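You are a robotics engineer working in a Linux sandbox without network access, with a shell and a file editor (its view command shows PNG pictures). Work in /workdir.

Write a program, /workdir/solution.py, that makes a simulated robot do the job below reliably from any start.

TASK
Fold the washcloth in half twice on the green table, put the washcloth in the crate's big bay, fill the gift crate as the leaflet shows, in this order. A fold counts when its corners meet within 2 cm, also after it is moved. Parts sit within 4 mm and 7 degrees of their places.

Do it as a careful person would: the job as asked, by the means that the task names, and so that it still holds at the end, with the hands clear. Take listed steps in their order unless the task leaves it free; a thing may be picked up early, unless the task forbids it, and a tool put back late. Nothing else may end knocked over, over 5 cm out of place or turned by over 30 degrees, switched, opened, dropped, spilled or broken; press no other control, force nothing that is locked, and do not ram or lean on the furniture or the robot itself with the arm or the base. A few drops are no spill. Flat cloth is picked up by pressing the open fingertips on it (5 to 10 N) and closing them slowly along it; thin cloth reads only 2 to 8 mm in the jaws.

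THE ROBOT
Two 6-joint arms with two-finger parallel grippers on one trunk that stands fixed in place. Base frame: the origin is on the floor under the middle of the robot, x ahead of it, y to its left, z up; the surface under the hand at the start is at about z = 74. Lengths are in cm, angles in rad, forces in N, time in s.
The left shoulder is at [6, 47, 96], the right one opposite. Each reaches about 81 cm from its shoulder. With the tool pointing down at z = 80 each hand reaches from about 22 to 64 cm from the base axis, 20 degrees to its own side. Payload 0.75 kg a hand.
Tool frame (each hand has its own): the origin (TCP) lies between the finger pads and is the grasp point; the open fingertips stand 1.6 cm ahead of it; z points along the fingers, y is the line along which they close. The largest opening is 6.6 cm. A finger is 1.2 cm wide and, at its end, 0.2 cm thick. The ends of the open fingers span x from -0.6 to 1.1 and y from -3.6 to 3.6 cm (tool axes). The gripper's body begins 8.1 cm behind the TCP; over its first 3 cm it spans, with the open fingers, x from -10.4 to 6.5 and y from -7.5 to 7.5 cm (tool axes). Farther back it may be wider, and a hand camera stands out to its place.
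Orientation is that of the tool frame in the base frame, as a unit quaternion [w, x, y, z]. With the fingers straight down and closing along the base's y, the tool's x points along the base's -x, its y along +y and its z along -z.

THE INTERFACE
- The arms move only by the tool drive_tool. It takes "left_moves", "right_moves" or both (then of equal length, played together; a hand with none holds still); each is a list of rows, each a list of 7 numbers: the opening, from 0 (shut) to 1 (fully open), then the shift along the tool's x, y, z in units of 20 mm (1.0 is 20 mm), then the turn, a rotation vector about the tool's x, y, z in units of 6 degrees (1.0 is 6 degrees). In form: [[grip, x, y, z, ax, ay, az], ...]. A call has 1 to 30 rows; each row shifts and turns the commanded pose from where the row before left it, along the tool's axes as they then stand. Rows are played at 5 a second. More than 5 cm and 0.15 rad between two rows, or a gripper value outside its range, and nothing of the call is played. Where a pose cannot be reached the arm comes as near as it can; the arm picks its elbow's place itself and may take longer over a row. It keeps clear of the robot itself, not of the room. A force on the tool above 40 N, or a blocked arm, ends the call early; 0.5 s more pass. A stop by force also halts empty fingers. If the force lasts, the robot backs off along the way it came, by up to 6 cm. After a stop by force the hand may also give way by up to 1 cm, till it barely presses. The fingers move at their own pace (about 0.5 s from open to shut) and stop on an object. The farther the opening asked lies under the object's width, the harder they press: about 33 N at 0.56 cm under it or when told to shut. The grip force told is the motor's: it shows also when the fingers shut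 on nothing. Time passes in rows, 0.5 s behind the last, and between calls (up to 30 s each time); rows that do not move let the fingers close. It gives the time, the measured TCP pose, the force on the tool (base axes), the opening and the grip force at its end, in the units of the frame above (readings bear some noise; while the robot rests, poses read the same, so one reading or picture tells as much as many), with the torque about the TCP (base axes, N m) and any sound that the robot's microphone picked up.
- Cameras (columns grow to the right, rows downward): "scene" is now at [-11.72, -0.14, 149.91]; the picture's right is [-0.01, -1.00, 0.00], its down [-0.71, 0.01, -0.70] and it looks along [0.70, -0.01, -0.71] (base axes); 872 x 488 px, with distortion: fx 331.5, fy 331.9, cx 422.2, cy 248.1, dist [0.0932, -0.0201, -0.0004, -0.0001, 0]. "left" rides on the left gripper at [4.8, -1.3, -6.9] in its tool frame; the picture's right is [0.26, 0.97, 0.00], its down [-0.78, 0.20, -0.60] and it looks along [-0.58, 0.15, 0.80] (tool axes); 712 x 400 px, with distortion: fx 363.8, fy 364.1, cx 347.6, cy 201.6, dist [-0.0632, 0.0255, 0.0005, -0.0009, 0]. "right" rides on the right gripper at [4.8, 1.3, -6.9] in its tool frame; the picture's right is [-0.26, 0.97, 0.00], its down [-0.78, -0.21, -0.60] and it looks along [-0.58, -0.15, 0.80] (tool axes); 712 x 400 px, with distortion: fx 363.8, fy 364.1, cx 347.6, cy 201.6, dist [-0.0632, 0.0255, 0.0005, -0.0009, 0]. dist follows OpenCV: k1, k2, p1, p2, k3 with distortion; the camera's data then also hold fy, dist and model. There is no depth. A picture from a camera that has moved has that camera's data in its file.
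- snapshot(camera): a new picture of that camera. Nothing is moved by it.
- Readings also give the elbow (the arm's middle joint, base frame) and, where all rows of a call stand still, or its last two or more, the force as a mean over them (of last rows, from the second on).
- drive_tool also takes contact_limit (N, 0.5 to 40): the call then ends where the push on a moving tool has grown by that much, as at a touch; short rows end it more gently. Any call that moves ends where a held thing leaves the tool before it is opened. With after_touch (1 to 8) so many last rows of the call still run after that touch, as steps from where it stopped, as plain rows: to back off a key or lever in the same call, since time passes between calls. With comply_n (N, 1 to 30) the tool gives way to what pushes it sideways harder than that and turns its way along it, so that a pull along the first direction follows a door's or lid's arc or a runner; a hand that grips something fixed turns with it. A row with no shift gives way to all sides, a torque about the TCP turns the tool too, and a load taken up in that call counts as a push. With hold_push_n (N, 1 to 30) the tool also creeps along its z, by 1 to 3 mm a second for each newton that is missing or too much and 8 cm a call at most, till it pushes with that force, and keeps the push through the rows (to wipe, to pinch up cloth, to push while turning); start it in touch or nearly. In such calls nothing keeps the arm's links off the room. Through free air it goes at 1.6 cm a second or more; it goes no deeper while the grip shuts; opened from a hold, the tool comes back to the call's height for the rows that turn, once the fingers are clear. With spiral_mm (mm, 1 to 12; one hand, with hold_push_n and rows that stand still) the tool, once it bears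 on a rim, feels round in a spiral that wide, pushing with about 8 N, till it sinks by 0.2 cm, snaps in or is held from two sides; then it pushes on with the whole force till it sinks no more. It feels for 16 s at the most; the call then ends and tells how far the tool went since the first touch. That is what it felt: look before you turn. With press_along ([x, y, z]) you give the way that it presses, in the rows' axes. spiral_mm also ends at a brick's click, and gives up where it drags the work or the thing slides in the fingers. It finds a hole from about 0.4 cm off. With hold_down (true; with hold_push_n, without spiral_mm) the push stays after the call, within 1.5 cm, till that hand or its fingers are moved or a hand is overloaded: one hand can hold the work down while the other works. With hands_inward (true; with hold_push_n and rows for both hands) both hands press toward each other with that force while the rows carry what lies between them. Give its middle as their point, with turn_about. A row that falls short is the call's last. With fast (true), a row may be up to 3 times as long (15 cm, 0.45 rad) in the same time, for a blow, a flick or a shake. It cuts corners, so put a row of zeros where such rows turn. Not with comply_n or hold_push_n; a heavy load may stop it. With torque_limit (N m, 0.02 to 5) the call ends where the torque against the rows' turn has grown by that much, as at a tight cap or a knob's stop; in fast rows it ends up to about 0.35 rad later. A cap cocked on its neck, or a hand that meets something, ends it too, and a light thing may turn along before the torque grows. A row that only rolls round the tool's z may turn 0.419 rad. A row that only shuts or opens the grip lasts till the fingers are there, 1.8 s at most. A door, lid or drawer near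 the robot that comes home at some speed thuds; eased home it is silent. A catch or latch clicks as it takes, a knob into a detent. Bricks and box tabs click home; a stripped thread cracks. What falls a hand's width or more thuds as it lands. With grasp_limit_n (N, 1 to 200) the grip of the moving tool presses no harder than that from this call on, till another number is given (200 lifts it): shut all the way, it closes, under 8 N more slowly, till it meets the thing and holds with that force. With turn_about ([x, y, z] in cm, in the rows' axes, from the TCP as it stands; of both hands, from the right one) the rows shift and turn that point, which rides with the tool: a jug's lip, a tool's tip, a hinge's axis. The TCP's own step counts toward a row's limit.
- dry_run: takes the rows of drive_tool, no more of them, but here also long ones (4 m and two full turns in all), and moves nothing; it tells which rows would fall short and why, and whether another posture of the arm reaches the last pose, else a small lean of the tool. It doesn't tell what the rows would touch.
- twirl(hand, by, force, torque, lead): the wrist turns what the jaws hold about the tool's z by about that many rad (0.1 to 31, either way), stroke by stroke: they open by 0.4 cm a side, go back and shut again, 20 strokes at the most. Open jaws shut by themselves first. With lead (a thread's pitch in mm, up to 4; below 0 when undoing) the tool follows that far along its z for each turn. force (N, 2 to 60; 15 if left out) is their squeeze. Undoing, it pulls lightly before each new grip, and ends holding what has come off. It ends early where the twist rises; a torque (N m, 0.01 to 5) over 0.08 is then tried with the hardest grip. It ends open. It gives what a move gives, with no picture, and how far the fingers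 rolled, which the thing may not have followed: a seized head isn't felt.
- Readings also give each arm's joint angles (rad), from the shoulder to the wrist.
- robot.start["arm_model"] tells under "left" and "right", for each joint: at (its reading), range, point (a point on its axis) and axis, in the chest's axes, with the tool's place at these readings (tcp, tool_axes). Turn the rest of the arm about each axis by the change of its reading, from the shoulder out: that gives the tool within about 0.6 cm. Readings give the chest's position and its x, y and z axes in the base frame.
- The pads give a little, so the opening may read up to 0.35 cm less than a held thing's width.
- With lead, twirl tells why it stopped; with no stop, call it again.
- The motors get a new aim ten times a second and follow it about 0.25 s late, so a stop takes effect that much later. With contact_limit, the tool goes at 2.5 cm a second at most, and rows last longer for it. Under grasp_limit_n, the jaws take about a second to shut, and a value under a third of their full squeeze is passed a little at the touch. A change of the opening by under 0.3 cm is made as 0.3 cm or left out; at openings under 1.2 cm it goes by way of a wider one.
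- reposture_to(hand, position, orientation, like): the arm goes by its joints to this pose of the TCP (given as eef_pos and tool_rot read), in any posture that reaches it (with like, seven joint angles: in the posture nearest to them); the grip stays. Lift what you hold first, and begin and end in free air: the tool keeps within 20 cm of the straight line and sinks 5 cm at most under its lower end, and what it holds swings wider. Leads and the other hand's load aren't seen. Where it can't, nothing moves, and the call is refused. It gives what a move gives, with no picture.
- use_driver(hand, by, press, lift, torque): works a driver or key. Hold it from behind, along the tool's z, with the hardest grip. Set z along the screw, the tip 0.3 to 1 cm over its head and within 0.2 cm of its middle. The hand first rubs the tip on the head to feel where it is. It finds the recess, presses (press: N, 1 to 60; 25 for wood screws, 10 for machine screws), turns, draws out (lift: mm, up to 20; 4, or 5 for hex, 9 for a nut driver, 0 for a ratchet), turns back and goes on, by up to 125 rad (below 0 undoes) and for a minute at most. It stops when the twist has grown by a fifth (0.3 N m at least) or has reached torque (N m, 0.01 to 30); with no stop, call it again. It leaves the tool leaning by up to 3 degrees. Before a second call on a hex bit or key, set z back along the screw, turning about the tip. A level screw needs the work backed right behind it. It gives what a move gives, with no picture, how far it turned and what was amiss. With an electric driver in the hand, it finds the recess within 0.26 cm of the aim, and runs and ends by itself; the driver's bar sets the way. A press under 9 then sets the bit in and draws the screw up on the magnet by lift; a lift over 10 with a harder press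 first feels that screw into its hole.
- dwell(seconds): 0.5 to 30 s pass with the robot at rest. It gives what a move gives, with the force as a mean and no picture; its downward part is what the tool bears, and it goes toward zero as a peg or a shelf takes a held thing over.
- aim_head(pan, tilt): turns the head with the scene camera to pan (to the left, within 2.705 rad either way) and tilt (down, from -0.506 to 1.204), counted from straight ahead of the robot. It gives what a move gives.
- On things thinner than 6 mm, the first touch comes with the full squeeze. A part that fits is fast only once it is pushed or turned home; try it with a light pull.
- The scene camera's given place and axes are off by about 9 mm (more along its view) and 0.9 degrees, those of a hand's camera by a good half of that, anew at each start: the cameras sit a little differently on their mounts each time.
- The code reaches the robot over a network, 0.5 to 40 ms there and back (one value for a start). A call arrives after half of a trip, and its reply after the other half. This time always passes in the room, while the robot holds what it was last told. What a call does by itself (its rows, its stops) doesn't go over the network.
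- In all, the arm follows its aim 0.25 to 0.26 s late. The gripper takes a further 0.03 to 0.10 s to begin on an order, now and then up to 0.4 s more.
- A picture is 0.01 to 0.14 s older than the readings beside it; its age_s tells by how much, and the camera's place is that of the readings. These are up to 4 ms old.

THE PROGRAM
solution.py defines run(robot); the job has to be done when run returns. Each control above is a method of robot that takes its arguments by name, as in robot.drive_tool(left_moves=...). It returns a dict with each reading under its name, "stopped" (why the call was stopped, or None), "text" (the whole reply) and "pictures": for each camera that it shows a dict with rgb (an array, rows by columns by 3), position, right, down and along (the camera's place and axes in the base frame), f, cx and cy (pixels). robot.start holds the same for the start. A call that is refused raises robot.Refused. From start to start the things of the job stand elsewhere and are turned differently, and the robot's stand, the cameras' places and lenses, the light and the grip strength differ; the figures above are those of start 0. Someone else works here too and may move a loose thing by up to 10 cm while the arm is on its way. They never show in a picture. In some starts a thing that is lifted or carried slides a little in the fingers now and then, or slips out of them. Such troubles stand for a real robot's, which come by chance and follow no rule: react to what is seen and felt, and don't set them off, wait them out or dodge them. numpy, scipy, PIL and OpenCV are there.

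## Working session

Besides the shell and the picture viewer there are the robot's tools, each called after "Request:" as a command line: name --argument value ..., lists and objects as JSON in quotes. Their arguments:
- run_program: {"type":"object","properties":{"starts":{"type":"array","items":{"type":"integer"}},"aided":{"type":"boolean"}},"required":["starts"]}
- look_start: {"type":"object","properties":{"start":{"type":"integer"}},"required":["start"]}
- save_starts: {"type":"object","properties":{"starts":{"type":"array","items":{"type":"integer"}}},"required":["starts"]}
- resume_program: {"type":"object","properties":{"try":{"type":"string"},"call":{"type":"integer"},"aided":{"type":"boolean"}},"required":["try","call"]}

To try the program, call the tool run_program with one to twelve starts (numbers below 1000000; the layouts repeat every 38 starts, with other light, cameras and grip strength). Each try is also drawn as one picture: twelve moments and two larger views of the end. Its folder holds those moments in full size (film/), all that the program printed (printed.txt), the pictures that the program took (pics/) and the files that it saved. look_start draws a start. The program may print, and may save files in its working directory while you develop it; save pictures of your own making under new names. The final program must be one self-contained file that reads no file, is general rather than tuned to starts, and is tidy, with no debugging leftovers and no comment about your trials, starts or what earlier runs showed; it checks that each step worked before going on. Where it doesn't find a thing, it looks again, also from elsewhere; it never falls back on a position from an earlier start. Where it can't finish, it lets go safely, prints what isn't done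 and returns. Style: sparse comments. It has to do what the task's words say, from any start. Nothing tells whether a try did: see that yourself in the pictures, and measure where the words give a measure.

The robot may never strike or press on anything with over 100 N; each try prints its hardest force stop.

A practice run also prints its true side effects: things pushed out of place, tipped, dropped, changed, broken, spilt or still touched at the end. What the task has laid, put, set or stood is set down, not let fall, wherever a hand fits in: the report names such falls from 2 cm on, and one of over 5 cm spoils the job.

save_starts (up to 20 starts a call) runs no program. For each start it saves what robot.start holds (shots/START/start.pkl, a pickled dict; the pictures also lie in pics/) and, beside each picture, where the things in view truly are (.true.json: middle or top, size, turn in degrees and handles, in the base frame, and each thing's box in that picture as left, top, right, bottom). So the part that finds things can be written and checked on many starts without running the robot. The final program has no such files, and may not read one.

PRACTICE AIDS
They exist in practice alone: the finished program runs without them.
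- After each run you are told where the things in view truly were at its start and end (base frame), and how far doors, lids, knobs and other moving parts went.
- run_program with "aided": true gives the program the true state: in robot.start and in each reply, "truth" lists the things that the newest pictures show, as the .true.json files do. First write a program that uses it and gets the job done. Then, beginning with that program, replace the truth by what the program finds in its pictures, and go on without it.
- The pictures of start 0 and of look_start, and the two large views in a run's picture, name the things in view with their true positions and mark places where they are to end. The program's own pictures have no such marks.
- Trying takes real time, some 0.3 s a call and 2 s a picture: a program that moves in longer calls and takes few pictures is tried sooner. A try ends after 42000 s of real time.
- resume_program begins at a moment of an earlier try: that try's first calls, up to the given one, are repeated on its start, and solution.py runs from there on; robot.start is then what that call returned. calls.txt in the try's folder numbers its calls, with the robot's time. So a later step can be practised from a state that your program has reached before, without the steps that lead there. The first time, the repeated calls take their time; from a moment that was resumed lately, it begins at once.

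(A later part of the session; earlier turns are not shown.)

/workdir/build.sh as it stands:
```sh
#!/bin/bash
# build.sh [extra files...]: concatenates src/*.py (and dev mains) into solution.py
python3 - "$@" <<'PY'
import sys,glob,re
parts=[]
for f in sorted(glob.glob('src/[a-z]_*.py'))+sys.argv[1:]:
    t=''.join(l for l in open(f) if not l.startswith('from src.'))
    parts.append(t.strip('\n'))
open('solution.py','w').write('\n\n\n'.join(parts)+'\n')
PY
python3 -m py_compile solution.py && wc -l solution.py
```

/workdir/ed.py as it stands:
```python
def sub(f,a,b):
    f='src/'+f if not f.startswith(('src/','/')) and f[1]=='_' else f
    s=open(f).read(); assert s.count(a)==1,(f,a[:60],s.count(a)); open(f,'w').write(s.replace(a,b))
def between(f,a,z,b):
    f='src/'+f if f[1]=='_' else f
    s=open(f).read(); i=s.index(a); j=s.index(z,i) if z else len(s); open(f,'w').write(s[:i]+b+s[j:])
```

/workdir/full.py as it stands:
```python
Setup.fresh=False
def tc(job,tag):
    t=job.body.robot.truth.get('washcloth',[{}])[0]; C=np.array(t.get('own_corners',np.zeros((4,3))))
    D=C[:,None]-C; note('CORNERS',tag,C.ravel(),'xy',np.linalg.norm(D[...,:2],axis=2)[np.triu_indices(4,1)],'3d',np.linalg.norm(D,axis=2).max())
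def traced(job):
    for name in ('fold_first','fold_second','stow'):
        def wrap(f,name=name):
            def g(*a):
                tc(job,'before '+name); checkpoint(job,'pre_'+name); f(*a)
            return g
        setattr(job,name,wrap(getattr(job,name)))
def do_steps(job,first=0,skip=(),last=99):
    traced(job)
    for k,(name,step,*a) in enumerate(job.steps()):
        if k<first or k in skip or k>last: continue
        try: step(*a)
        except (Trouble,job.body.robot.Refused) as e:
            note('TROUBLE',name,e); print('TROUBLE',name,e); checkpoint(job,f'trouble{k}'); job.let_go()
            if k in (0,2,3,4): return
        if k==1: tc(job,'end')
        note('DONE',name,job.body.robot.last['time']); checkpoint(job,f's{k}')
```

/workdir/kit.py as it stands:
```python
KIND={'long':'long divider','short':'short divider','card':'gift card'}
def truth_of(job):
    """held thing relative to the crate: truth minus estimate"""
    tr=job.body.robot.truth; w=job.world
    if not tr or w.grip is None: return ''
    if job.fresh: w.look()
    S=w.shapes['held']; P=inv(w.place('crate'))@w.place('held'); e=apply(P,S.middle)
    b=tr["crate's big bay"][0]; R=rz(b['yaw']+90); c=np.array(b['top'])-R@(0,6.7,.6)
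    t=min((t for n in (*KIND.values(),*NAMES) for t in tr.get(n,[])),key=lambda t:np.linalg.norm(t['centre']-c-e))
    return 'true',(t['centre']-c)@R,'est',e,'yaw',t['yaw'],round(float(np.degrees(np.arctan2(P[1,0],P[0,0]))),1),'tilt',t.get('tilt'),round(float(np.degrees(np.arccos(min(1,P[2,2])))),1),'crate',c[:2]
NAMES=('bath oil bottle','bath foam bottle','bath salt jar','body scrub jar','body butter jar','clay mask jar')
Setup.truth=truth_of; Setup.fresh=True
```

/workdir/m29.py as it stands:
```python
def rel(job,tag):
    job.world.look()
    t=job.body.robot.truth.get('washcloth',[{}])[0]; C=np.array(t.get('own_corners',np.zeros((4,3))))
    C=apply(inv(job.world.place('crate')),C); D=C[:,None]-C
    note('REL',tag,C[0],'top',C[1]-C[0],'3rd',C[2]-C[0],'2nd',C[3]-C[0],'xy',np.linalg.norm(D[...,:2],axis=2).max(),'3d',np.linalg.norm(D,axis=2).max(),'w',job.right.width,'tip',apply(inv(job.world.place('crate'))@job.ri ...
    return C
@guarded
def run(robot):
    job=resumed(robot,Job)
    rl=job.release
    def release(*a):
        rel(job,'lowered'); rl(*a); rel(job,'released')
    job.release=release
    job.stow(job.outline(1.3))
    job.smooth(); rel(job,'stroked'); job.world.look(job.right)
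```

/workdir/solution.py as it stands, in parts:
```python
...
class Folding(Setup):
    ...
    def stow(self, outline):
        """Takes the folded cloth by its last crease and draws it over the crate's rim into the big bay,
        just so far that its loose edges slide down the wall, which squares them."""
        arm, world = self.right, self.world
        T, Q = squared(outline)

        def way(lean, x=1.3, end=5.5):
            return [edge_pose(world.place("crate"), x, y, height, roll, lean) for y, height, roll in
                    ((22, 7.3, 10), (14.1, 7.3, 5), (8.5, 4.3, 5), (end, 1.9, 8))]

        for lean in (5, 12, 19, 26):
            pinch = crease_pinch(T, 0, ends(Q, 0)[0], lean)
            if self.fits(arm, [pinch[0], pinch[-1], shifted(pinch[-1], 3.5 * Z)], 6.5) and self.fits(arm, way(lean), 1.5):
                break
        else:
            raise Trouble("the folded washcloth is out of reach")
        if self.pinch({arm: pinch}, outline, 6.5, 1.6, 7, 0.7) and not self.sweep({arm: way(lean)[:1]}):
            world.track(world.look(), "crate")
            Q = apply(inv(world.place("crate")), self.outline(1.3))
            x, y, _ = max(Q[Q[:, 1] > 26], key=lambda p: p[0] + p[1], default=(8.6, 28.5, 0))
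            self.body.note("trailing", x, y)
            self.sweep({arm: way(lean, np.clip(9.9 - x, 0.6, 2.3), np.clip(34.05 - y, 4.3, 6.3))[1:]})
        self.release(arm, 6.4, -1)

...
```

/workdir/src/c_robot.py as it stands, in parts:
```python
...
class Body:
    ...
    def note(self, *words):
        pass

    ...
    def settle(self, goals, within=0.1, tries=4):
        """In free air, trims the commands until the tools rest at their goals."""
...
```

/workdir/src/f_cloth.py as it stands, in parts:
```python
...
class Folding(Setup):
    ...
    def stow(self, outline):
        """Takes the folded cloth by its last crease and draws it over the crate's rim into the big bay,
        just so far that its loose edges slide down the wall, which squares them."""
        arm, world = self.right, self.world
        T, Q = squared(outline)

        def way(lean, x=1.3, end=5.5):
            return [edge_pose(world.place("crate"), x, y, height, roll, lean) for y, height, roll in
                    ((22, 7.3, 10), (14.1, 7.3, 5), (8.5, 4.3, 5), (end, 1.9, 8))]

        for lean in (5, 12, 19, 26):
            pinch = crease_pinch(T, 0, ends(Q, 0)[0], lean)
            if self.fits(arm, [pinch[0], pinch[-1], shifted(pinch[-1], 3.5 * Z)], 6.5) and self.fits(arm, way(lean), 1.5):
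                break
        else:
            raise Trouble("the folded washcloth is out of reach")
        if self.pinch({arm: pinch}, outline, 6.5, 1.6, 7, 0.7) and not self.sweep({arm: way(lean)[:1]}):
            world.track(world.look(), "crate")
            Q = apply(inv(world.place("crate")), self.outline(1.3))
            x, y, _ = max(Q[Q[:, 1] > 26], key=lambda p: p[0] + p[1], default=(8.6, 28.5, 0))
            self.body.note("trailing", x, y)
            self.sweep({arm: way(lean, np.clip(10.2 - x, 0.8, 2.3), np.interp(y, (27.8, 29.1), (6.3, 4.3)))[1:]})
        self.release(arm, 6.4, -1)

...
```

```bash
cd /workdir && cat runs/048*/log.txt | cut -c1-220; ./res.sh 042 pre_stow && ./build.sh spy.py tmp/res.py kit.py full.py m29.py
```

```text
068 pinch None (([-0.44  0.52 -0.07] 1.48))
070 lifted None (1.39)
072 observe crate None 1.00 0.01 [-0.01 -0.01  0.   -0.    0.    0.  ]
073 trailing 8.76 28.90
075 REL lowered [ 7.95 16.14  1.4 ] top [-0.19 -1.4   1.9 ] 3rd [ 0.6 -0.3  1.8] 2nd [0.6 0.1 1.4] xy 1.70 3d 2.37 w 1.39 tip [1.07 5.63 2.15]
077 REL released [ 7.95 16.14  1.4 ] top [ 0.11 -1.4   1.9 ] 3rd [ 0.6 -0.3  1.8] 2nd [0.6 0.1 1.4] xy 1.58 3d 2.36 w 6.38 tip [0.66 1.64 8.46]
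080 REL stroked [ 7.95 16.24  1.2 ] top [ 0.8 -0.5  3. ] 3rd [0.7 0.  2.6] 2nd [0.6 0.  1.8] xy 0.94 3d 3.14 w 0.00 tip [ 5.91 12.37  5.87]
resume runs/042_start26 call 57
2034 solution.py
```

Request:
resume_program --try "runs/042_start26" --call 57 --aided true

```text
start 26: the program ran to its end; ended at 124 s after 23 calls; force stops 0; side effects: none; picture: runs/049_start26/film.png
truly, at the start (base frame, cm): washcloth middle [44.5, -5.7, 74.4], its own corners [[29.9, 9.4, 74.3], [29.3, -20.0, 74.3], [58.5, -20.5, 74.4], [59.7, 8.5, 74.3]], 100% lying open; green table top [65.5, -13.0, 74.0], turned -90.0 degrees; crate's big bay top [38.3, -33.3, 74.6], turned -90.0 degrees; long divider middle [40.3, 28.5, 76.5], turned -86.0 degrees; short divider middle [35.6, 31.4, 76.5], turned -86.0 degrees; short divider middle [31.1, 31.0, 76.5], turned -86.0 degrees; gift card middle [34.1, 20.8, 77.2], turned -86.0 degrees; bath oil bottle middle [66.7, -34.1, 78.9], turned -150.0 degrees; bath foam bottle middle [65.0, -25.6, 78.9], turned 150.0 degrees; bath salt jar middle [75.6, -42.3, 77.7], turned 21.0 degrees; body scrub jar middle [56.0, -50.1, 77.7], turned -22.0 degrees; body butter jar middle [58.2, -34.7, 77.2], turned -111.0 degrees; clay mask jar middle [66.9, -46.7, 77.2], turned 20.0 degrees; gift crate middle [38.0, -40.0, 76.6], turned -90.0 degrees; divider rack middle [35.8, 28.2, 74.7], turned -86.0 degrees
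truly, at the end (base frame, cm): washcloth middle [39.5, -30.2, 76.1], its own corners [[46.2, -24.8, 74.9], [46.1, -23.8, 76.6], [47.2, -23.8, 76.2], [47.4, -23.8, 75.5]], 23% lying open; green table top [65.5, -13.0, 74.0], turned -90.0 degrees; crate's big bay top [38.3, -33.3, 74.6], turned -90.0 degrees; long divider middle [40.3, 28.5, 76.5], turned -86.0 degrees; short divider middle [35.6, 31.4, 76.5], turned -86.0 degrees; short divider middle [31.1, 31.0, 76.5], turned -86.0 degrees; gift card middle [34.1, 20.8, 77.2], turned -86.0 degrees; bath oil bottle middle [66.7, -34.1, 78.9], turned -150.0 degrees; bath foam bottle middle [65.0, -25.6, 78.9], turned 150.0 degrees; bath salt jar middle [75.6, -42.3, 77.7], turned 21.0 degrees; body scrub jar middle [56.0, -50.1, 77.7], turned -22.0 degrees; body butter jar middle [58.2, -34.7, 77.2], turned -111.0 degrees; clay mask jar middle [66.9, -46.7, 77.2], turned 20.0 degrees; gift crate middle [38.0, -40.0, 76.6], turned -90.0 degrees; divider rack middle [35.8, 28.2, 74.7], turned -86.0 degrees; gift leaflet middle [83.3, -4.3, 87.3], turned -95.0 degrees
```

```bash
cd /workdir && cat runs/049*/log.txt | cut -c1-220
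```

```text
067 pinch None (([-0.56  0.56  0.05] 1.36))
069 lifted None (1.28)
071 observe crate None 1.00 0.09 [-0.   -0.03  0.   -0.   -0.   -0.  ]
072 trailing 9.13 27.81
074 REL lowered [ 7.98 15.18  0.9 ] top [-0.6  0.3  1.8] 3rd [0.9 0.7 1.2] 2nd [1.2 0.6 0.6] xy 1.82 3d 2.18 w 1.28 tip [0.9  6.52 2.18]
076 REL released [ 7.98 15.18  0.9 ] top [-0.4  0.1  1.8] 3rd [0.9 0.7 1.2] 2nd [1.2 0.6 0.6] xy 1.68 3d 2.06 w 6.44 tip [0.08 2.71 8.41]
079 REL stroked [ 7.98 15.18  0.9 ] top [-0.1  1.   1.7] 3rd [1.  1.  1.3] 2nd [1.2 1.  0.6] xy 1.56 3d 1.97 w 0.00 tip [ 5.84 12.33  6.04]
```

```bash
cd /workdir && python3 - <<'EOF'
from ed import *
f='src/f_cloth.py'
sub(f,'way(lean, np.clip(9.9 - x, 0.6, 2.3), np.clip(34.05 - y, 4.3, 6.3))','way(lean, np.clip(10.2 - x, 0.8, 2.3), np.interp(y, (27.8, 29.1), (6.3, 4.3)))')
EOF
cat src/g_plates.py; sed -n 140,309p src/d_world.py
```

```text
from src.f_cloth import *


# The dividers and the card

GRIPS = {kind: [pose((x, 0, z), facing(180, lean)) for x, z, lean in grips] for kind, grips in (
    ("long", ((-7.9, 3.5, -40), (0.9, 3.9, 12))), ("short", ((-5.0, 3.5, -40), (3.3, 3.9, 12))),
    ("card", ((-2.2, 3.3, -45), (1.6, 5.4, 20))))}
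SEATS = (pose((0, -10.1, 0.6), rz(180)), pose((3.25, -10.1, 0.6), rz(-90)), pose((-3.25, -10.1, 0.6), rz(-90)),
         pose((-10.35, 6.03, 1.2), rz(-90)))
SHAPES = {kind: Shape(boxes, step=0.25) for kind, boxes in PLATES.items()}
CLAMPED = (0.2, 0.05, 0.25, 0.008, 0.02, 0.008)
SEATED = (0.15, 0.1, 0.3, 0.01, 0.02, 0.005)


def clamped(grip):
    """A plate's pose in the hand once the pads have squared it."""
    R = rexp(np.cross(grip[:3, 1], Y * np.sign(grip[1, 1]))) @ grip[:3, :3]
    return pose(grip[:3, 3] * (1, 0, 1), R)


def entry(kind):
    """Poses of a plate relative to its seat: one corner goes in first and bears on that end of the slot."""
    if kind == "card":
        steps = ((-0.25, -0.4, 4.8, 12), (-0.25, -0.4, 3.25, 12), (-0.25, 0.2, 3.25, 12), (-0.25, 0.2, 2.2, 12),
                 (0.1, 0.2, 2.1, 12), (0.2, 0.2, 2.1, 0), (0, 0.08, 1.6, 0), (0, 0.03, 0.45, 0))
    else:
        tilt = 6 if kind == "long" else 9
        steps = ((-0.25, 0, 5.8, tilt), (-0.25, 0, 3.9, tilt), (0.15, 0, 3.8, tilt), (0.22, 0, 3.8, 0), (0, 0, 3.3, 0),
                 (0, 0, -0.1, 0))
    half = PLATES[kind][0][1]
    return [pose((half + x, y, z), ry(tilt)) @ pose(-half * X) for x, y, z, tilt in steps]


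class Fitting(Folding):
    def holds_plate(self, arm, kind):
        return -0.17 < arm.width - 2 * PLATES[kind][0][3] < 0.15

    def draw_plate(self, index):
        """The left hand takes a plate out of the rack by one end, leaving room for the right hand."""
        body, world, arm = self.body, self.world, self.left
        kind, slot = SLOTS[index]
        for _ in range(4):
            grips = [slot @ pose(R=rz(yaw)) @ GRIPS[kind][0] for yaw in (0, 180)]
            world.shapes["rack"] = rack_shape(SLOTS[index + 1:])
            grips = [G for least in (0.5, 0.1) for G in grips for T in [world.place("rack") @ G]
                     if self.fits(arm, [T, T @ pose(-6 * Z), shifted(T, 3 * Z)], 2.4, least=least)]
            world.shapes["rack"] = rack_shape(SLOTS[index:])
            if not grips:
                raise Trouble("the rack is out of reach")
            arm.opening, planned = 4.5, world.place("rack") @ grips[0]
            self.travel({arm: planned @ pose(-6 * Z)})
            if not world.observe(world.look(arm), "rack"):
                self.survey()
            elif np.linalg.norm((world.place("rack") @ grips[0] - planned)[:3, 3]) < 1:
                break
        else:
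            raise Trouble("the rack does not stay in sight")
        T, arm.opening = world.place("rack") @ grips[0], 2.2
        body.go(arm, T @ pose(-3 * Z), T, step=1.0)
        body.settle({arm: T}, 0.15, 2)
        body.grip(arm, 0, 3)
        body.note("left grip", untwist(inv(T) @ arm.tool()), arm.width)
        world.hold(arm, SHAPES[kind], clamped(inv(arm.tool()) @ T @ inv(GRIPS[kind][0])), CLAMPED)
        world.shapes["rack"] = rack_shape(SLOTS[index + 1:])
        out = arm.line(shifted(T, 1.5 * Z), step=0.5)
        if self.holds_plate(arm, kind):
            body.play({arm: out + arm.line(shifted(T, 5 * Z), start=out[-1], step=2.0)})
        body.note("drawn", arm.width, self.truth())
        return self.holds_plate(arm, kind)

    def hand_over(self, kind):
        body, world, left, right = self.body, self.world, self.left, self.right
        grip = GRIPS[kind][1]
        meeting = pose((34, 0, 80), rz(-90)) @ pose(-grip[0, 3] * X)
        for _ in range(3):
            right.opening = 4.5
            self.travel({left: meeting @ inv(world.in_hand()), right: meeting @ grip @ pose(-6 * Z)}, last=right)
            if not any([world.observe(world.look(arm), "held", 0.45) for arm in (None, right)]):
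                return False
            if self.plate_off(meeting) > 1.5:
                continue
            T, right.opening = world.place("held") @ grip, 2.2
            stopped = body.go(right, T @ pose(-3 * Z), T, step=1.0)
            if not stopped:
                body.settle({right: T}, 0.15, 2)
                body.grip(right, 0, 3)
            body.note("right grip", stopped, untwist(inv(T) @ right.tool()), right.width, self.truth())
            if self.holds_plate(right, kind):
                world.hold(right, SHAPES[kind], clamped(inv(right.tool()) @ world.place("held")), CLAMPED)
                self.back_off(left, 2.4)
                return True
            self.back_off(right, 2.4)
        return False

    def back_off(self, arm, opening):
        away = arm.line(arm.target() @ pose(-7 * Z), step=1.8)
        self.body.play({arm: [arm.aim] * 2 + away}, {arm: [opening]})

    def plate_off(self, T):
        """How far the held or standing plate is from a pose, at the worst of its points."""
        P = self.world.shapes["held"].P
        return np.linalg.norm(apply(inv(T) @ self.world.place("held"), P) - P, axis=1).max()

    def watch(self, *views):
        """Takes in what pictures show of the crate and the plate. Tells whether both were found."""
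        found = [[self.world.observe(view, name, 0.45) for name in ("crate", "held")] for view in views]
        return np.any(found, 0).all()

    def insert(self, kind, seat):
        """Lowers the held plate into its slot. Tells whether it is in."""
        body, world, arm = self.body, self.world, self.right

        def poses():
            return [world.place("crate") @ seat @ T @ inv(world.in_hand()) for T in entry(kind)]

        for attempt in range(5):
            above = shifted(poses()[0], 1.0 * Z)
            self.travel({arm: above, self.left: PARK["left"]})
            view = world.look()
            if not self.holds_plate(arm, kind):
                return False
            if not self.watch(view, world.look(arm)):
                world.track(view, "crate")
                continue
            body.note("hover", self.truth())
            way = poses()
            if np.linalg.norm((way[0] - above)[:3, 3]) > 2.5:
                continue
            body.go(arm, way[0], step=0.5)
            body.settle({arm: way[0]}, 0.1)
            stopped = body.play({arm: arm.line(*way[1:-1], step=0.35, turn=0.03)})
            body.note("entry", stopped, untwist(inv(way[-2]) @ arm.tool()), arm.force)
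            stopped = stopped or body.play({arm: arm.line(way[-1], step=0.4)}, contact_limit=18)
            found = self.watch(world.look(), world.look(arm))
            off = self.plate_off(world.place("crate") @ seat)
            body.note("seat", stopped, found, untwist(inv(way[-1]) @ arm.tool()), arm.force, off, self.truth())
            if off < 0.9 and (found or attempt > 1):
                return True
            body.go(arm, shifted(arm.target(), (above[2, 3] - arm.target()[2, 3]) * Z), step=0.7)
        raise Trouble(f"the {kind} plate does not go in")

    def stands_in(self, kind, T, *arms):
        """Tells whether the cameras show a plate standing free at a pose."""
        self.world.hold(None, SHAPES[kind], T, SEATED)
        seen = any(self.world.observe(self.world.look(arm), "held", 0.45) for arm in arms)
        self.body.note("stands", seen, self.plate_off(T), self.truth())
        return seen and self.plate_off(T) < 0.6

    def pack_plate(self, index):
        world = self.world
        (kind, slot), seat = SLOTS[index], SEATS[index]
        for _ in range(4):
            try:
                inserted = self.draw_plate(index) and self.hand_over(kind) and self.insert(kind, seat)
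            except Slip:
                inserted = False
            if not inserted and world.holder and self.holds_plate(world.holder, kind):
                raise Trouble(f"the {kind} plate does not show in the hand")
            arm = world.holder
            world.drop()
            self.back_off(arm, 1.4)
            if arm is self.right and self.stands_in(kind, world.place("crate") @ seat, arm, None):
                world.drop()
                world.shapes["crate"] = Shape(world.shapes["crate"].boxes + boxes_at(seat, PLATES[kind]))
                return
            self.park()
            if not self.stands_in(kind, world.place("rack") @ slot, None):
                raise Trouble(f"the {kind} plate has fallen")
            world.drop()
        raise Trouble(f"the {kind} plate could not be taken from the rack")
        least = min(3.0, (P[:, 2] - radius).min() - TABLE) if floor else 3.0
        for shape, T in self.solids(*without):
            Q = apply(inv(T), P)
            near = np.linalg.norm(Q - shape.middle, axis=1) - radius < shape.radius + least
            if near.any():
                least = min(least, (shape.distance(Q[near]) - radius[near]).min())
        return least

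    def place(self, name, x=None):
        x = self.x if x is None else x
        if name == "held":
            return (self.holder.tool(error=x[PARTS[self.holder.name]]) if self.holder else pose()) @ self.in_hand(x)
        x, y, yaw = x[PARTS[name]]
        return pose((x, y, TABLE), rexp(Z * yaw))

    def camera(self, view, x=None):
        x = self.x if x is None else x
        if view.arm:
            return view.arm.tool(error=x[PARTS[view.arm.name]]) @ view.arm.mount
        return view.told @ twist(x[PARTS["scene"]])

    def reset(self, name, value, doubt):
        part = PARTS[name]
        self.x[part] = value
        self.cov[part], self.cov[:, part] = 0, 0
        self.cov[part, part] = np.diag(vec(*doubt) ** 2)

    def age(self):
        """The play in a joint is forgotten as the joint moves."""
        for arm in self.body.arms:
            i = np.arange(len(self.x))[PARTS[arm.name]][12:]
            keep = np.exp(-arm.travel / 0.12 - arm.travel.max() / 1.0)
            self.x[i] *= keep
            self.cov[i] *= keep[:, None]
            self.cov[:, i] *= keep
            self.cov[i, i] += (1 - keep ** 2) * PLAY ** 2
            arm.travel = np.zeros(6)

    def relation(self, view, name):
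        """A thing's pose in the camera as a function of the state, its slopes, and the doubt about it."""
        def seen(x):
            return inv(self.camera(view, x)) @ self.place(name, x)

        H = slopes(lambda d: seen(self.x + d), len(self.x))
        J = slopes(lambda d: twist(d) @ seen(self.x), 6)
        noise = J @ np.diag(vec(0.03, 0.03, 0.06, 0.001, 0.001, 0.001) ** 2) @ J.T
        for _, _, top, _ in self.shapes[name].tubes[:1]:
            tilts = 0.03 * np.array([(0, top, 0, 1, 0, 0), (-top, 0, 0, 0, 1, 0)])
            noise += tilts.T @ tilts
        return seen, H, H @ self.cov @ H.T + noise

    def around(self, name):
        """All that may hide a thing or show behind it."""
        held = [(self.shapes["held"], self.place("held"))] if self.grip is not None and name != "held" else []
        return self.solids(name) + held

    def match(self, view, name):
        """A thing's pose in a picture, the information on it, the share of its edges found, and the surprise."""
        self.age()
        seen, _, cov = self.relation(view, name)
        reach = 14 if name == "held" and view.arm else 8
        M, info, share = match_shape(view, self.shapes[name], self.place(name), seen(self.x), cov, self.around(name), reach)
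        miss = untwist(inv(seen(self.x)) @ M)
        return M, info, share, miss @ np.linalg.solve(cov, miss)

    def loosen(self, name, times):
        """Allows for a thing having been pushed, or having slid in the fingers."""
        if name != "held":
            spread = np.diag((1.5, 1.5, 0.08))
        elif self.holder:
            spread = slopes(lambda d: twist(d) @ self.in_hand(), 6) * (0.6, 0.02, 0.6, 0.004, 0.1, 0.004)
        else:
            spread = np.diag((1.0, 1.0, 0, 0, 0, 0))
        self.cov[PARTS[name], PARTS[name]] += times ** 2 * spread @ spread.T

    def observe(self, view, name, least=0.55):
        """Takes in what a picture shows of the crate, the rack or the held thing. Tells whether it was found."""
        M, info, share, surprise = self.match(view, name)
        for times, enough in ((1, 0.75), (3, least if self.holder and name == "held" else 0)):
            if share >= enough and (surprise <= 40 or times > 1):
                break
            cov = self.cov.copy()
            self.loosen(name, times)
            wide = self.match(view, name)
            self.body.note("wide", times, share, surprise, wide[2:])
            if wide[2] > max(0.68 if name == "held" else least, share + (0.15 if surprise <= 40 else -0.03)):
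                M, info, share, surprise = wide
            else:
                self.cov = cov
        self.body.note("observe", name, view.arm and view.arm.name, share, surprise, untwist(inv(self.relation(view, name)[0](self.x)) @ M))
        if share < least:
            return False
        start = self.x.copy()
        for _ in range(3):
            seen, H, cov = self.relation(view, name)
            gain = self.cov @ H.T @ np.linalg.inv(cov)
            self.x[:] = start + gain @ (untwist(inv(seen(self.x)) @ M) + H @ (self.x - start))
        self.cov -= gain @ (cov - np.linalg.inv(info + np.linalg.inv(cov))) @ gain.T
        self.cov = (self.cov + self.cov.T) / 2
        return True

    def find(self, view, name):
        """Finds the crate or the rack anywhere in a picture."""
        paints, height, size, turn = {"crate": (("wood",), 3.0, (35, 24), np.pi / 2),
                                      "rack": (("wood", "purple"), 1.5, (22, 14), 0)}[name]
        mask = cv2.morphologyEx(view.mask(*paints).astype(np.uint8), cv2.MORPH_CLOSE, np.ones((3, 3)))
        mask = cv2.morphologyEx(mask, cv2.MORPH_OPEN, np.ones((5, 5)))
        before, tries = (self.x.copy(), self.cov.copy()), []
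        for outline in blobs(mask, 300)[:4]:
            middle, length, width, yaw = rectangle(on_plane(view, self.camera(view), outline, TABLE + height))
            for half in (0, np.pi) if np.abs(vec(length, width) / size - 1).max() < 0.35 else ():
                value = (*middle, (yaw + turn + half + np.pi) % (2 * np.pi) - np.pi)
                self.reset(name, value, (1.5, 1.5, 0.08))
                tries.append((self.match(view, name)[2], value))
        if tries:
            self.reset(name, max(tries)[1], (1.5, 1.5, 0.08))
            if self.observe(view, name):
                self.found.add(name)
                return True
        self.x[:], self.cov = before
        return False

    def track(self, view, name):
        """Looks for the crate or the rack where it stood, and then anywhere."""
        return name in self.found and self.observe(view, name, 0.7) or self.find(view, name)

    def find_table(self, view):
        """The green table's near edge and its right end."""
        spots = table_spots(15, 100, -95, 45, 0.5).reshape(280, 170, 3)
        green = view.shows(self.camera(view), spots, "table", "cloth") > 0.5
        self.front = spots[0, np.argmax(green[130:230].mean(0) > 0.5), 0]
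        self.right_end = spots[np.argmax(green[:, 30:].mean(1) > 0.4), 0, 1]

    def find_leaflet(self, view):
        """The leaflet is a tent whose white front rises from the table."""
        camera, best = self.camera(view), 0.6
        across = np.linspace(-20, 20, 9)
        probes = (([(0.25, y, 0.7) for y in across], "white", 0.2), ([(-0.9, y, 0) for y in across], "table", 0.25),
                  ([(0.36 * z, y, z) for y in across for z in (4, 10, 20)], "white", 0.35),
                  ([(0.36 * z, y, z) for y in (-21.8, 21.8) for z in (2, 5)], "table", 0.2))
        spots = table_spots(45, 95, -35, 40, 0.7)
        spots = spots[view.shows(camera, spots + 2 * Z + 0.7 * X, "table") < 0.5]
        for yaw in range(-30, 31, 2) if len(spots) else ():
            score = sum(weight * view.shows(camera, spots[:, None] + np.array(P) @ rz(yaw).T, paint).mean(1)
                        for P, paint, weight in probes)
            if score.max() > best:
                best, self.leaflet = score.max(), pose(spots[score.argmax()], rz(yaw) @ ry(20))

    def find_jar(self, view, paint):
        """Looks for a jar where it stood and then all over the green table, and takes note of where it stands."""
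        camera, known = self.camera(view), self.jars.get(paint)
        areas = [table_spots(self.front, 100, self.right_end, 30, 0.5)]
        if known is not None:
            areas.insert(0, table_spots(known[0] - 2, known[0] + 2, known[1] - 2, known[1] + 2, 0.4))
        for spots in areas:
            for shape, T in self.solids(*JARS):
                spots = spots[shape.distance(apply(inv(T), spots + 0.3 * Z)) > 1.5]
            if self.leaflet is not None:
                Q = apply(inv(self.leaflet), spots)
                spots = spots[(Q[:, 0] < 0) | (np.abs(Q[:, 1]) > 22)]
            spot, score = locate_jar(view, camera, paint, spots)
            self.body.note("jar", paint, spot, score)
            if score > 0.45:
                T, cov = pose(spot), np.diag(vec(0.5, 0.5, 0.1, 1e-3, 1e-3, 1e-3) ** 2)
                M, _, share = match_shape(view, JARS[paint], T, inv(camera) @ T, cov, self.solids(paint))
                self.body.note("fit", (camera @ M)[:3, 3], share)
                if share > 0.72:
                    self.jars[paint] = vec(*(camera @ M)[:2, 3], TABLE)
                    return True
        return False
```

```bash
cd /workdir && awk '$1>=103 && $1<=184' runs/042*/log.txt | grep -v -E "observe|wide" | cut -c1-230; cat kit.py full.py
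```

```text
103 stands True 0.10 (true [  0.1 -10.1   2.7] est [ -0.08 -10.13   2.77] yaw -180.00 180.00 tilt 0 0.30 crate [ 38.3 -40. ])
103 DONE the long divider 164.20
103 CHECKPOINT s2 call 103
108 left grip [-0.03  0.07  0.01 -0.    0.   -0.  ] 0.16
109 drawn 0.16 (true [-3.  71.4  7.3] est [-2.91 71.45  7.27] yaw -86.00 -86.30 tilt 0 0.40 crate [ 38.3 -40. ])
116 right grip None [ 0.14  0.04  0.03 -0.    0.01  0.01] 0.16 (true [-4.6 43.1  7.8] est [-4.52 43.19  7.93] yaw -91.00 -90.60 tilt 3 2.00 crate [ 38.3 -40. ])
120 hover (true [  3.3 -10.   10. ] est [  3.24 -10.06  10.32] yaw -90.00 -89.20 tilt 4 6.60 crate [ 38.3 -40. ])
122 entry None [-0.03 -0.25 -0.2   0.01  0.    0.01] [ 0.8 -0.6  2.1]
123 STOPPED drive_tool stopped in row 8 (right hand): the force on the tool changed by as much as was asked; the commanded pose now lies on the row's line, as far along as the tool got
125 seat stopped in row 8 (right hand): the force on the tool changed by as much as was asked; the commanded pose now lies on the row's line, as far along as the tool got True [-0.38 -0.42 -2.02  0.02 -0.   -0.01] [-1.   0.8  4.2]
130 hover (true [  3.3 -10.2  10.4] est [  3.2  -10.24  10.44] yaw -90.00 -89.80 tilt 11 9.20 crate [ 38.3 -40. ])
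136 entry None [ 0.04 -0.21 -0.18  0.01 -0.    0.01] [ 1.  -1.4  2. ]
137 STOPPED drive_tool stopped in row 8 (right hand): the force on the tool changed by as much as was asked; the commanded pose now lies on the row's line, as far along as the tool got
139 seat stopped in row 8 (right hand): the force on the tool changed by as much as was asked; the commanded pose now lies on the row's line, as far along as the tool got True [-0.37 -0.33 -2.02  0.01 -0.   -0.01] [-2.6 -0.3  4.9]
144 hover (true [  3.3 -10.2  10.5] est [  3.19 -10.28  10.63] yaw -90.00 -89.80 tilt 12 12.50 crate [ 38.3 -40. ])
150 entry None [ 0.08 -0.07 -0.21  0.   -0.    0.01] [0.1 0.1 1.3]
153 seat None True [-0.01 -0.08 -0.22 -0.   -0.   -0.01] [-2.5 -0.4  8.1] 0.15 (true [  3.4 -10.1   2.7] est [  3.31 -10.11   2.82] yaw -90.00 -89.50 tilt 0 0.30 crate [ 38.3 -40.1])
155 stands True 0.04 (true [  3.4 -10.1   2.7] est [  3.36 -10.08   2.68] yaw -90.00 -89.90 tilt 0 0.10 crate [ 38.3 -40.1])
155 DONE the first short divider 231.90
155 CHECKPOINT s3 call 155
161 left grip [ 0.05  0.05 -0.1   0.   -0.   -0.  ] 0.16
162 drawn 0.16 (true [-7.4 71.3  7.3] est [-7.29 71.24  7.23] yaw -86.00 -86.00 tilt 0 0.20 crate [ 38.3 -40.1])
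169 right grip None [-0.18  0.   -0.03  0.   -0.    0.  ] 0.16 (true [-3.9 43.4  8.4] est [-3.9  43.36  8.5 ] yaw -89.00 -89.50 tilt 0 0.40 crate [ 38.3 -40.1])
173 hover (true [ -3.  -10.2  10.4] est [ -3.03 -10.22  10.45] yaw -89.00 -89.40 tilt 9 8.40 crate [ 38.3 -40.1])
178 entry None [ 0.04 -0.16 -0.15  0.01 -0.   -0.  ] [0. 0. 1.]
181 seat None True [-0.04 -0.04 -0.13  0.   -0.   -0.  ] [ 1.  -0.1  1.2] 0.08 (true [ -3.2 -10.1   2.7] est [ -3.21 -10.09   2.76] yaw -90.00 -90.00 tilt 0 0.10 crate [ 38.3 -40.1])
183 stands True 0.04 (true [ -3.2 -10.    2.7] est [ -3.21 -10.09   2.67] yaw -90.00 -90.00 tilt 0 0.10 crate [ 38.3 -40.1])
183 DONE the second short divider 272.60
183 CHECKPOINT s4 call 183
KIND={'long':'long divider','short':'short divider','card':'gift card'}
def truth_of(job):
    """held thing relative to the crate: truth minus estimate"""
    tr=job.body.robot.truth; w=job.world
    if not tr or w.grip is None: return ''
    if job.fresh: w.look()
    S=w.shapes['held']; P=inv(w.place('crate'))@w.place('held'); e=apply(P,S.middle)
    b=tr["crate's big bay"][0]; R=rz(b['yaw']+90); c=np.array(b['top'])-R@(0,6.7,.6)
    t=min((t for n in (*KIND.values(),*NAMES) for t in tr.get(n,[])),key=lambda t:np.linalg.norm(t['centre']-c-e))
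    return 'true',(t['centre']-c)@R,'est',e,'yaw',t['yaw'],round(float(np.degrees(np.arctan2(P[1,0],P[0,0]))),1),'tilt',t.get('tilt'),round(float(np.degrees(np.arccos(min(1,P[2,2])))),1),'crate',c[:2]
NAMES=('bath oil bottle','bath foam bottle','bath salt jar','body scrub jar','body butter jar','clay mask jar')
Setup.truth=truth_of; Setup.fresh=True
Setup.fresh=False
def tc(job,tag):
    t=job.body.robot.truth.get('washcloth',[{}])[0]; C=np.array(t.get('own_corners',np.zeros((4,3))))
    D=C[:,None]-C; note('CORNERS',tag,C.ravel(),'xy',np.linalg.norm(D[...,:2],axis=2)[np.triu_indices(4,1)],'3d',np.linalg.norm(D,axis=2).max())
def traced(job):
    for name in ('fold_first','fold_second','stow'):
        def wrap(f,name=name):
            def g(*a):
                tc(job,'before '+name); checkpoint(job,'pre_'+name); f(*a)
            return g
        setattr(job,name,wrap(getattr(job,name)))
def do_steps(job,first=0,skip=(),last=99):
    traced(job)
    for k,(name,step,*a) in enumerate(job.steps()):
        if k<first or k in skip or k>last: continue
        try: step(*a)
        except (Trouble,job.body.robot.Refused) as e:
            note('TROUBLE',name,e); print('TROUBLE',name,e); checkpoint(job,f'trouble{k}'); job.let_go()
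            if k in (0,2,3,4): return
        if k==1: tc(job,'end')
        note('DONE',name,job.body.robot.last['time']); checkpoint(job,f's{k}')
```

```bash
cd /workdir; ls runs | tr '\n' ' '; for d in runs/00[1-9]* runs/04[23]*; do echo $d $(stat -c %y $d/calls.txt 2>/dev/null | cut -c12-19); done; cat src/h_jars.py src/i_job.py
```

```text
002_start1 004_start0 005_start17 006_start0 007_start0 007_start2 007_start5 008_start0 008_start5 009_start35 010_start35 011_start35 012_start5 013_start5 014_start5 015_start5 016_start5 017_start5 018_start5 019_start5 020_start5 021_start5 022_start5 023_start5 024_start5 025_start5 026_start5 027_start5 028_start5 029_start5 030_start5 031_start0 032_start0 033_start0 034_start0 035_start0 036_start0 037_start1 038_start1 039_start1 040_start1 041_start1 042_start26 043_start9 044_start26 045_start26 046_start1 047_start1 048_start1 049_start26 runs/002_start1
runs/004_start0 00:00:00
runs/005_start17 00:00:00
runs/006_start0 00:00:00
runs/007_start0 00:00:00
runs/007_start2 00:00:00
runs/007_start5 00:00:00
runs/008_start0 00:00:00
runs/008_start5 00:00:00
runs/009_start35 00:00:00
runs/042_start26 00:00:00
runs/043_start9 00:00:00
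from src.g_plates import *


# The jars and bottles

CELLS = {paint: vec(x, y, 0.6) for paint, (x, y) in zip(JARS, product((6.5, 0, -6.5), (-6.84, -13.36)))}
STANDING = (0.6, 0.6, 0.03, 1e-3, 1e-3, 1e-3)
GRASPED = (0.25, 0.1, 0.3, 0.006, 0.012, 1e-3)
SLIPPED = (0.6, 0.1, 0.8, 0.006, 0.1, 1e-3)
AJAR = 6.0


def jar_grasps(paint):
    """Poses of the hand in a jar's frame, from upright to leaning; the last hold by the fingertips, to reach far."""
    top = JARS[paint].tubes[0][2]
    return [pose(Z * (top - drop), facing(0, lean)) @ pose((-0.2, 0, -depth)) for leans, drop, depth in
            ((range(0, 43, 6), 1.3 if top > 7 else 1.0, 0.5), (range(45, 64, 3), 1.0, 0.8)) for lean in leans]


def jar_way(T):
    return T, T @ pose(-2 * Z), T @ pose(-7 * Z), shifted(T, 2 * Z), shifted(T, 5.5 * Z)


class Packing(Fitting):
    def roomiest(self, frames, grasp, width, without, spare):
        """Of a jar's frames, each with a cost, the one that leaves the hand most room; and that room."""
        arm, best = self.right, (-9.0, -9.0, None)
        for cost, frame in sorted(frames, key=lambda entry: entry[0]):
            poses = jar_way(frame @ grasp)
            if 1.5 - cost > best[0] and all(arm.reaches(T, spare) for T in poses):
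                room = min(1.5, *(self.room(arm, arm.joints(T), width, without, False) for T in poses))
                if room - cost > best[0]:
                    best = room - cost, room, frame
        return best[1:]

    def at_spot(self, spot, grasp, without, spare):
        frames = [(0.004 * abs(turn), pose(spot, rz(bearing(self.right, spot) + turn))) for turn in range(-90, 91, 15)]
        return self.roomiest(frames, grasp, OPEN, without, spare)

    def at_cell(self, paint, grasp):
        """The fingers have room toward a cell's corners."""
        frames = [(0.002 * abs(turn), self.world.place("crate") @ pose(CELLS[paint], rz(turn)))
                  for turn in (45, -45, 135, -135)]
        return self.roomiest(frames, grasp, AJAR, (paint,), 0.1)

    def takes(self, paint, spot, without=()):
        for grasp in jar_grasps(paint):
            room, frame = self.at_spot(spot, grasp, (paint, *without), 0.03 if grasp[2, 2] < -0.72 else -0.05)
            if room > 0.6:
                yield grasp, frame

    def into_cell(self, paint, spot):
        for grasp, frame in self.takes(paint, spot):
            room, goal = self.at_cell(paint, grasp)
            if room > 0.05:
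                return paint, grasp, frame, goal
        return None

    def aside(self, paint, keep_clear=np.zeros((0, 3))):
        """A move to the nearest free spot from which the jar can go into its cell."""
        world, here = self.world, self.world.jars[paint]
        grasp, frame = next(self.takes(paint, here), (None, None))
        if grasp is None:
            return None
        spots = table_spots(world.front + 6, 68, world.right_end + 6, 5, 3)
        spots = spots[np.linalg.norm((spots - shoulder("right"))[:, :2], axis=1) < 62]
        for spot in spots[np.argsort(np.linalg.norm(spots - here, axis=1))]:
            if JARS[paint].distance(keep_clear - spot).min(initial=9) > 3 and world.clearance(
                    spot + Z * [[2], [6]], 2.6, (paint,), False) > 2.5:
                room, goal = self.at_spot(spot, grasp, (paint,), 0.1)
                if room > 1 and self.into_cell(paint, spot):
                    return paint, grasp, frame, goal
        return None

    def clearing(self, paint, others, keep_clear=np.zeros((0, 3))):
        """A move of one of the jars that keep the hand from this one."""
        arm, jars = self.right, self.world.jars
        others = [other for other in others if other != paint]
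        grasp, frame = next(self.takes(paint, jars[paint], others), (None, None))
        if grasp is None or not others:
            return None
        hand = np.vstack([arm.hull(arm.joints(T), OPEN)[0] for T in jar_way(frame @ grasp)])
        other = min(others, key=lambda other: JARS[other].distance(hand - jars[other]).min())
        keep_clear = np.vstack([keep_clear, hand])
        return self.aside(other, keep_clear) or self.clearing(other, others, keep_clear)

    def next_move(self, paint):
        move = self.into_cell(paint, self.world.jars[paint]) or self.aside(paint) or self.clearing(paint, self.world.jars)
        if move is None:
            raise Trouble(f"the {paint} jar is out of reach")
        return move

    def holds_jar(self, paint):
        return abs(self.right.width - 2 * JARS[paint].tubes[0][0] + 0.15) < 0.45

    def let_jar_go(self, opening):
        arm = self.right
        away = arm.line(arm.target() @ pose(-3.5 * Z), arm.target() @ pose(-7 * Z), step=1.8)
        self.body.play({arm: [arm.aim] * 3 + away}, {arm: [opening] * 6 + [OPEN]})

    def stands_at(self, frame, within):
        """Tells whether the hand's camera shows the jar where the hand is going for it."""
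        world = self.world
        return world.observe(world.look(self.right), "held") and np.linalg.norm((world.place("held") - frame)[:2, 3]) < within

    def grab_jar(self, paint, grasp, opening):
        """Closes the hand on the jar that stands before it. Tells whether it holds."""
        body, world, arm = self.body, self.world, self.right
        frame, arm.opening = world.place("held"), opening
        near = frame @ grasp @ pose(-3.3 * Z)
        body.go(arm, near, step=1.5)
        body.settle({arm: near}, 0.2, 2)
        if self.stands_at(frame, 0.6):
            T = world.place("held") @ grasp
            stopped = body.go(arm, T, step=0.8)
            body.note("at jar", stopped, untwist(inv(T) @ arm.tool()), arm.force)
            if not stopped and np.linalg.norm((T - arm.tool())[:3, 3]) < 0.9:
                body.settle({arm: T}, 0.3, 1)
                body.grip(arm, 0, 2)
            body.note("jar grip", untwist(inv(T) @ arm.tool()), arm.width)
        if not self.holds_jar(paint):
            self.let_jar_go(opening)
            return False
        world.hold(arm, JARS[paint], clamped(inv(arm.tool()) @ world.place("held")), GRASPED)
        return True

    def stand_jar(self, paint, goal, opening):
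        """Lowers the held jar to its goal and lets go. Tells whether it got there."""
        body, world, arm = self.body, self.world, self.right
        T = goal @ inv(world.in_hand())
        stopped = body.play({arm: arm.line(shifted(T, 0.5 * Z), step=0.5)}, contact_limit=18)
        body.note("low", stopped, untwist(inv(T) @ arm.tool()), arm.force)
        if arm.tool()[2, 3] > T[2, 3] + 2:
            return False
        body.settle({arm: shifted(T, 0.5 * Z)}, 0.12, 3)
        stopped = body.play({arm: arm.line(shifted(T, -0.15 * Z), step=0.25)}, contact_limit=18)
        body.note("down", stopped, untwist(inv(T) @ arm.tool()), arm.force, self.truth())
        world.hold(None, JARS[paint], goal, STANDING)
        self.let_jar_go(opening)
        return True

    def carry_jar(self, paint, goal, height):
        """Takes the held jar to a height over its goal and sees how it sits in the fingers."""
        world, arm = self.world, self.right
        if self.holds_jar(paint):
            self.travel({arm: shifted(goal @ inv(world.in_hand()), height * Z)})
        if not self.holds_jar(paint):
            raise Slip(f"the {paint} jar has slipped")
        view = world.look(arm)
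        world.observe(view, "held")
        return view

    def seat_jar(self, paint, seat):
        """Takes the held jar to its cell and stands it there. Tells whether it went in."""
        body, world, arm = self.body, self.world, self.right
        for _ in range(4):
            goal = world.place("crate") @ seat
            if not world.observe(self.carry_jar(paint, goal, 6.5), "crate", 0.45):
                world.track(world.look(), "crate")
            if np.linalg.norm((world.place("crate") @ seat - goal)[:3, 3]) > 1.5:
                continue
            above = world.place("crate") @ shifted(seat, 5.3 * Z) @ inv(world.in_hand())
            body.go(arm, above, step=0.6)
            body.settle({arm: above}, 0.15, 2)
            body.note("hover", self.truth())
            if self.holds_jar(paint) and self.stand_jar(paint, world.place("crate") @ seat, AJAR):
                return True
            if self.holds_jar(paint):
                body.go(arm, shifted(arm.target(), (above[2, 3] + 1 - arm.target()[2, 3]) * Z), step=0.8)
        return False

    def put_back(self, paint, frame):
        """Stands the jar where it came from; a bottle that has slipped may hang by its cap."""
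        body, world, arm = self.body, self.world, self.right
        if arm.width > 1:
            if not self.holds_jar(paint):
                world.hold(arm, JARS[paint], inv(arm.tool()) @ shifted(world.place("held"), -3.5 * Z), SLIPPED)
                world.observe(world.look(arm), "held")
                body.note("caught", self.truth())
            if np.linalg.norm((world.place("held") - frame)[:2, 3]) > 2:
                body.go(arm, shifted(arm.target(), 4 * Z), step=1.0)
                self.travel({arm: shifted(frame @ inv(world.in_hand()), 3 * Z)})
            if self.stand_jar(paint, frame, OPEN):
                return
            if arm.width > 1:
                raise Trouble(f"the {paint} jar cannot be set down")
        world.drop()
        body.grip(arm, OPEN)
        body.go(arm, shifted(arm.target(), 4 * Z), step=1.0)

    def centre_jar(self, paint, grasp, seat):
        """Looks at the jar in its cell and sets it again while it is off the middle."""
        world, arm = self.world, self.right
        for again in (True, True, False):
            view = world.look(arm)
            world.observe(view, "crate", 0.45)
            if not world.observe(view, "held") and not world.observe(world.look(), "held"):
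                return
            place = (inv(world.place("crate")) @ world.place("held"))[:3, 3]
            miss = np.linalg.norm((place - CELLS[paint])[:2])
            self.body.note("placed", place - CELLS[paint], self.truth())
            if miss < (0.27 if again else 0.4):
                world.packed[paint] = place
                return
            if again and self.grab_jar(paint, grasp, AJAR):
                self.stand_jar(paint, world.place("crate") @ seat, AJAR)

    def move_jar(self, paint, grasp, frame, goal):
        body, world, arm = self.body, self.world, self.right
        seat, arm.opening = inv(world.place("crate")) @ goal, OPEN
        self.travel({arm: frame @ grasp @ pose(-7 * Z)})
        del world.jars[paint]
        world.hold(None, JARS[paint], frame, STANDING)
        taken = self.stands_at(frame, 1.5) and self.grab_jar(paint, grasp, OPEN)
        spot = vec(*world.place("held")[:2, 3], TABLE)
        try:
            if taken:
                body.go(arm, shifted(arm.target(), 1.5 * Z), shifted(arm.target(), 5 * Z), step=1.0)
                body.note("lifted", arm.width, self.truth())
                if seat[2, 3] < 0.3:
                    self.carry_jar(paint, goal, 3)
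                    if self.stand_jar(paint, goal, OPEN):
                        world.jars[paint] = goal[:3, 3]
                        return
                elif self.seat_jar(paint, seat):
                    return self.centre_jar(paint, grasp, seat)
        except Slip:
            pass
        if taken:
            self.put_back(paint, pose(spot, frame[:3, :3]))
        world.jars[paint] = spot

    def in_cell(self, paint):
        """Looks for a jar in its cell, and centres it if it is there."""
        world, arm = self.world, self.right
        view, grasp = world.look(), jar_grasps(paint)[2]
        goal = self.at_cell(paint, grasp)[1]
        if goal is not None and view.shows(world.camera(view), apply(goal, [Z * JARS[paint].tubes[0][2]]), paint)[0] > 0.5:
            self.travel({arm: goal @ grasp @ pose(-7 * Z)})
            world.hold(None, JARS[paint], goal, STANDING)
            self.centre_jar(paint, grasp, inv(world.place("crate")) @ goal)
            world.drop()
        return paint in world.packed

    def pack_jar(self, paint):
        world = self.world
        for _ in range(10):
            if paint in self.survey():
                if self.in_cell(paint):
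                    world.jars.pop(paint, None)
                    return
                if not any(world.find_jar(view, paint) for view in self.other_views()):
                    raise Trouble(f"the {paint} jar was not found standing")
            self.move_jar(*self.next_move(paint))
            world.drop()
            if paint in world.packed:
                return
        raise Trouble(f"the {paint} jar could not be put in its cell")
from src.h_jars import *


# The job

class Job(Packing):
    def steps(self):
        plates = [(name, self.pack_plate, index) for index, name in enumerate(
            ("the long divider", "the first short divider", "the second short divider", "the gift card"))]
        jars = [(f"the {paint} jar", self.pack_jar, paint) for paint in JARS]
        return [("finding things", self.prepare), ("the washcloth", self.pack_cloth), *plates[:3], *jars, plates[3],
                ("clearing the hands", self.park)]

    def let_go(self):
        """Lowers whatever a hand holds until it rests, opens the hand and parks it."""
        for arm in self.arms:
            try:
                if arm.opening == 0 and arm.width > 0.04:
                    T = arm.target()
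                    self.body.play({arm: arm.line(shifted(T, (TABLE + 1.6 - T[2, 3]) * Z), step=0.5)}, contact_limit=12)
                self.world.drop()
                self.body.grip(arm, min(OPEN, arm.width + 1.2))
                self.body.go(arm, arm.target() @ pose(-6 * Z), step=1.5)
                self.park(arm)
            except (Trouble, self.body.robot.Refused):
                continue


def run(robot):
    job = Job(robot)
    steps = job.steps()
    for done, (_, step, *arguments) in enumerate(steps):
        try:
            step(*arguments)
        except (Trouble, robot.Refused) as trouble:
            job.let_go()
            print(f"Stopped: {trouble}. Not done: {', '.join(name for name, *_ in steps[done:])}.")
            return
```

```bash
cd /workdir && python3 - <<'EOF'
from ed import *
sub('src/g_plates.py','''            body.note("entry", stopped,''','''            if not stopped:
                body.settle({arm: way[-2]}, 0.15, 2)
            body.note("entry", stopped,''')
import collections
L=[l.split() for l in open('runs/043_start9/times.txt')]
S=collections.defaultdict(lambda:[0,0,0]); t=0; prev=None; gap=0
for n,name,rt,dt,clock in L:
    rt=float(rt); d=rt-t if rt else 0; t=rt or t
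    S[name][0]+=1; S[name][1]+=float(dt); S[name][2]+=d
    if prev is not None: gap+=(float(clock)-prev)%1e4-float(dt)
    prev=float(clock)
for k,v in S.items(): print(k,v[0],round(v[1]),round(v[2]))
print('own compute',gap)
EOF
grep -E "DONE" runs/043*/log.txt; sed -n 60,75p runs/043*/calls.txt | cut -c1-150
```

```text
reposture_to 7 50 5
drive_tool 226 2564 467
snapshot 90 155 0
aim_head 1 5 2
own compute 39.8
019 DONE finding things 27.70
078 DONE the washcloth 133.60
102 DONE the long divider 166.90
129 DONE the first short divider 203.20
158 DONE the second short divider 243.30
179 DONE the orange jar 276.50
195 DONE the blue jar 304.10
217 DONE the pink jar 334.80
239 DONE the green jar 360.90
262 DONE the white jar 388.80
284 DONE the black jar 418.70
323 DONE the gift card 470.10
324 DONE clearing the hands 473.60
60 102.8 s drive_tool
61 103.6 s drive_tool
62 104.3 s drive_tool
63 104.3 s snapshot
64 105.9 s drive_tool
65 107.2 s drive_tool
66 110.5 s drive_tool
67 111.6 s drive_tool
68 112.3 s reposture_to
69 114.7 s drive_tool
70 114.7 s snapshot
71 118.3 s drive_tool
72 120.5 s drive_tool
73 122.9 s drive_tool
74 125.2 s drive_tool
75 125.2 s snapshot
```

```bash
cd /workdir && ./build.sh spy.py kit.py full.py m25.py; cat m25.py
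```

```text
2015 solution.py
@guarded
def run(robot):
    do_steps(Job(robot))
```

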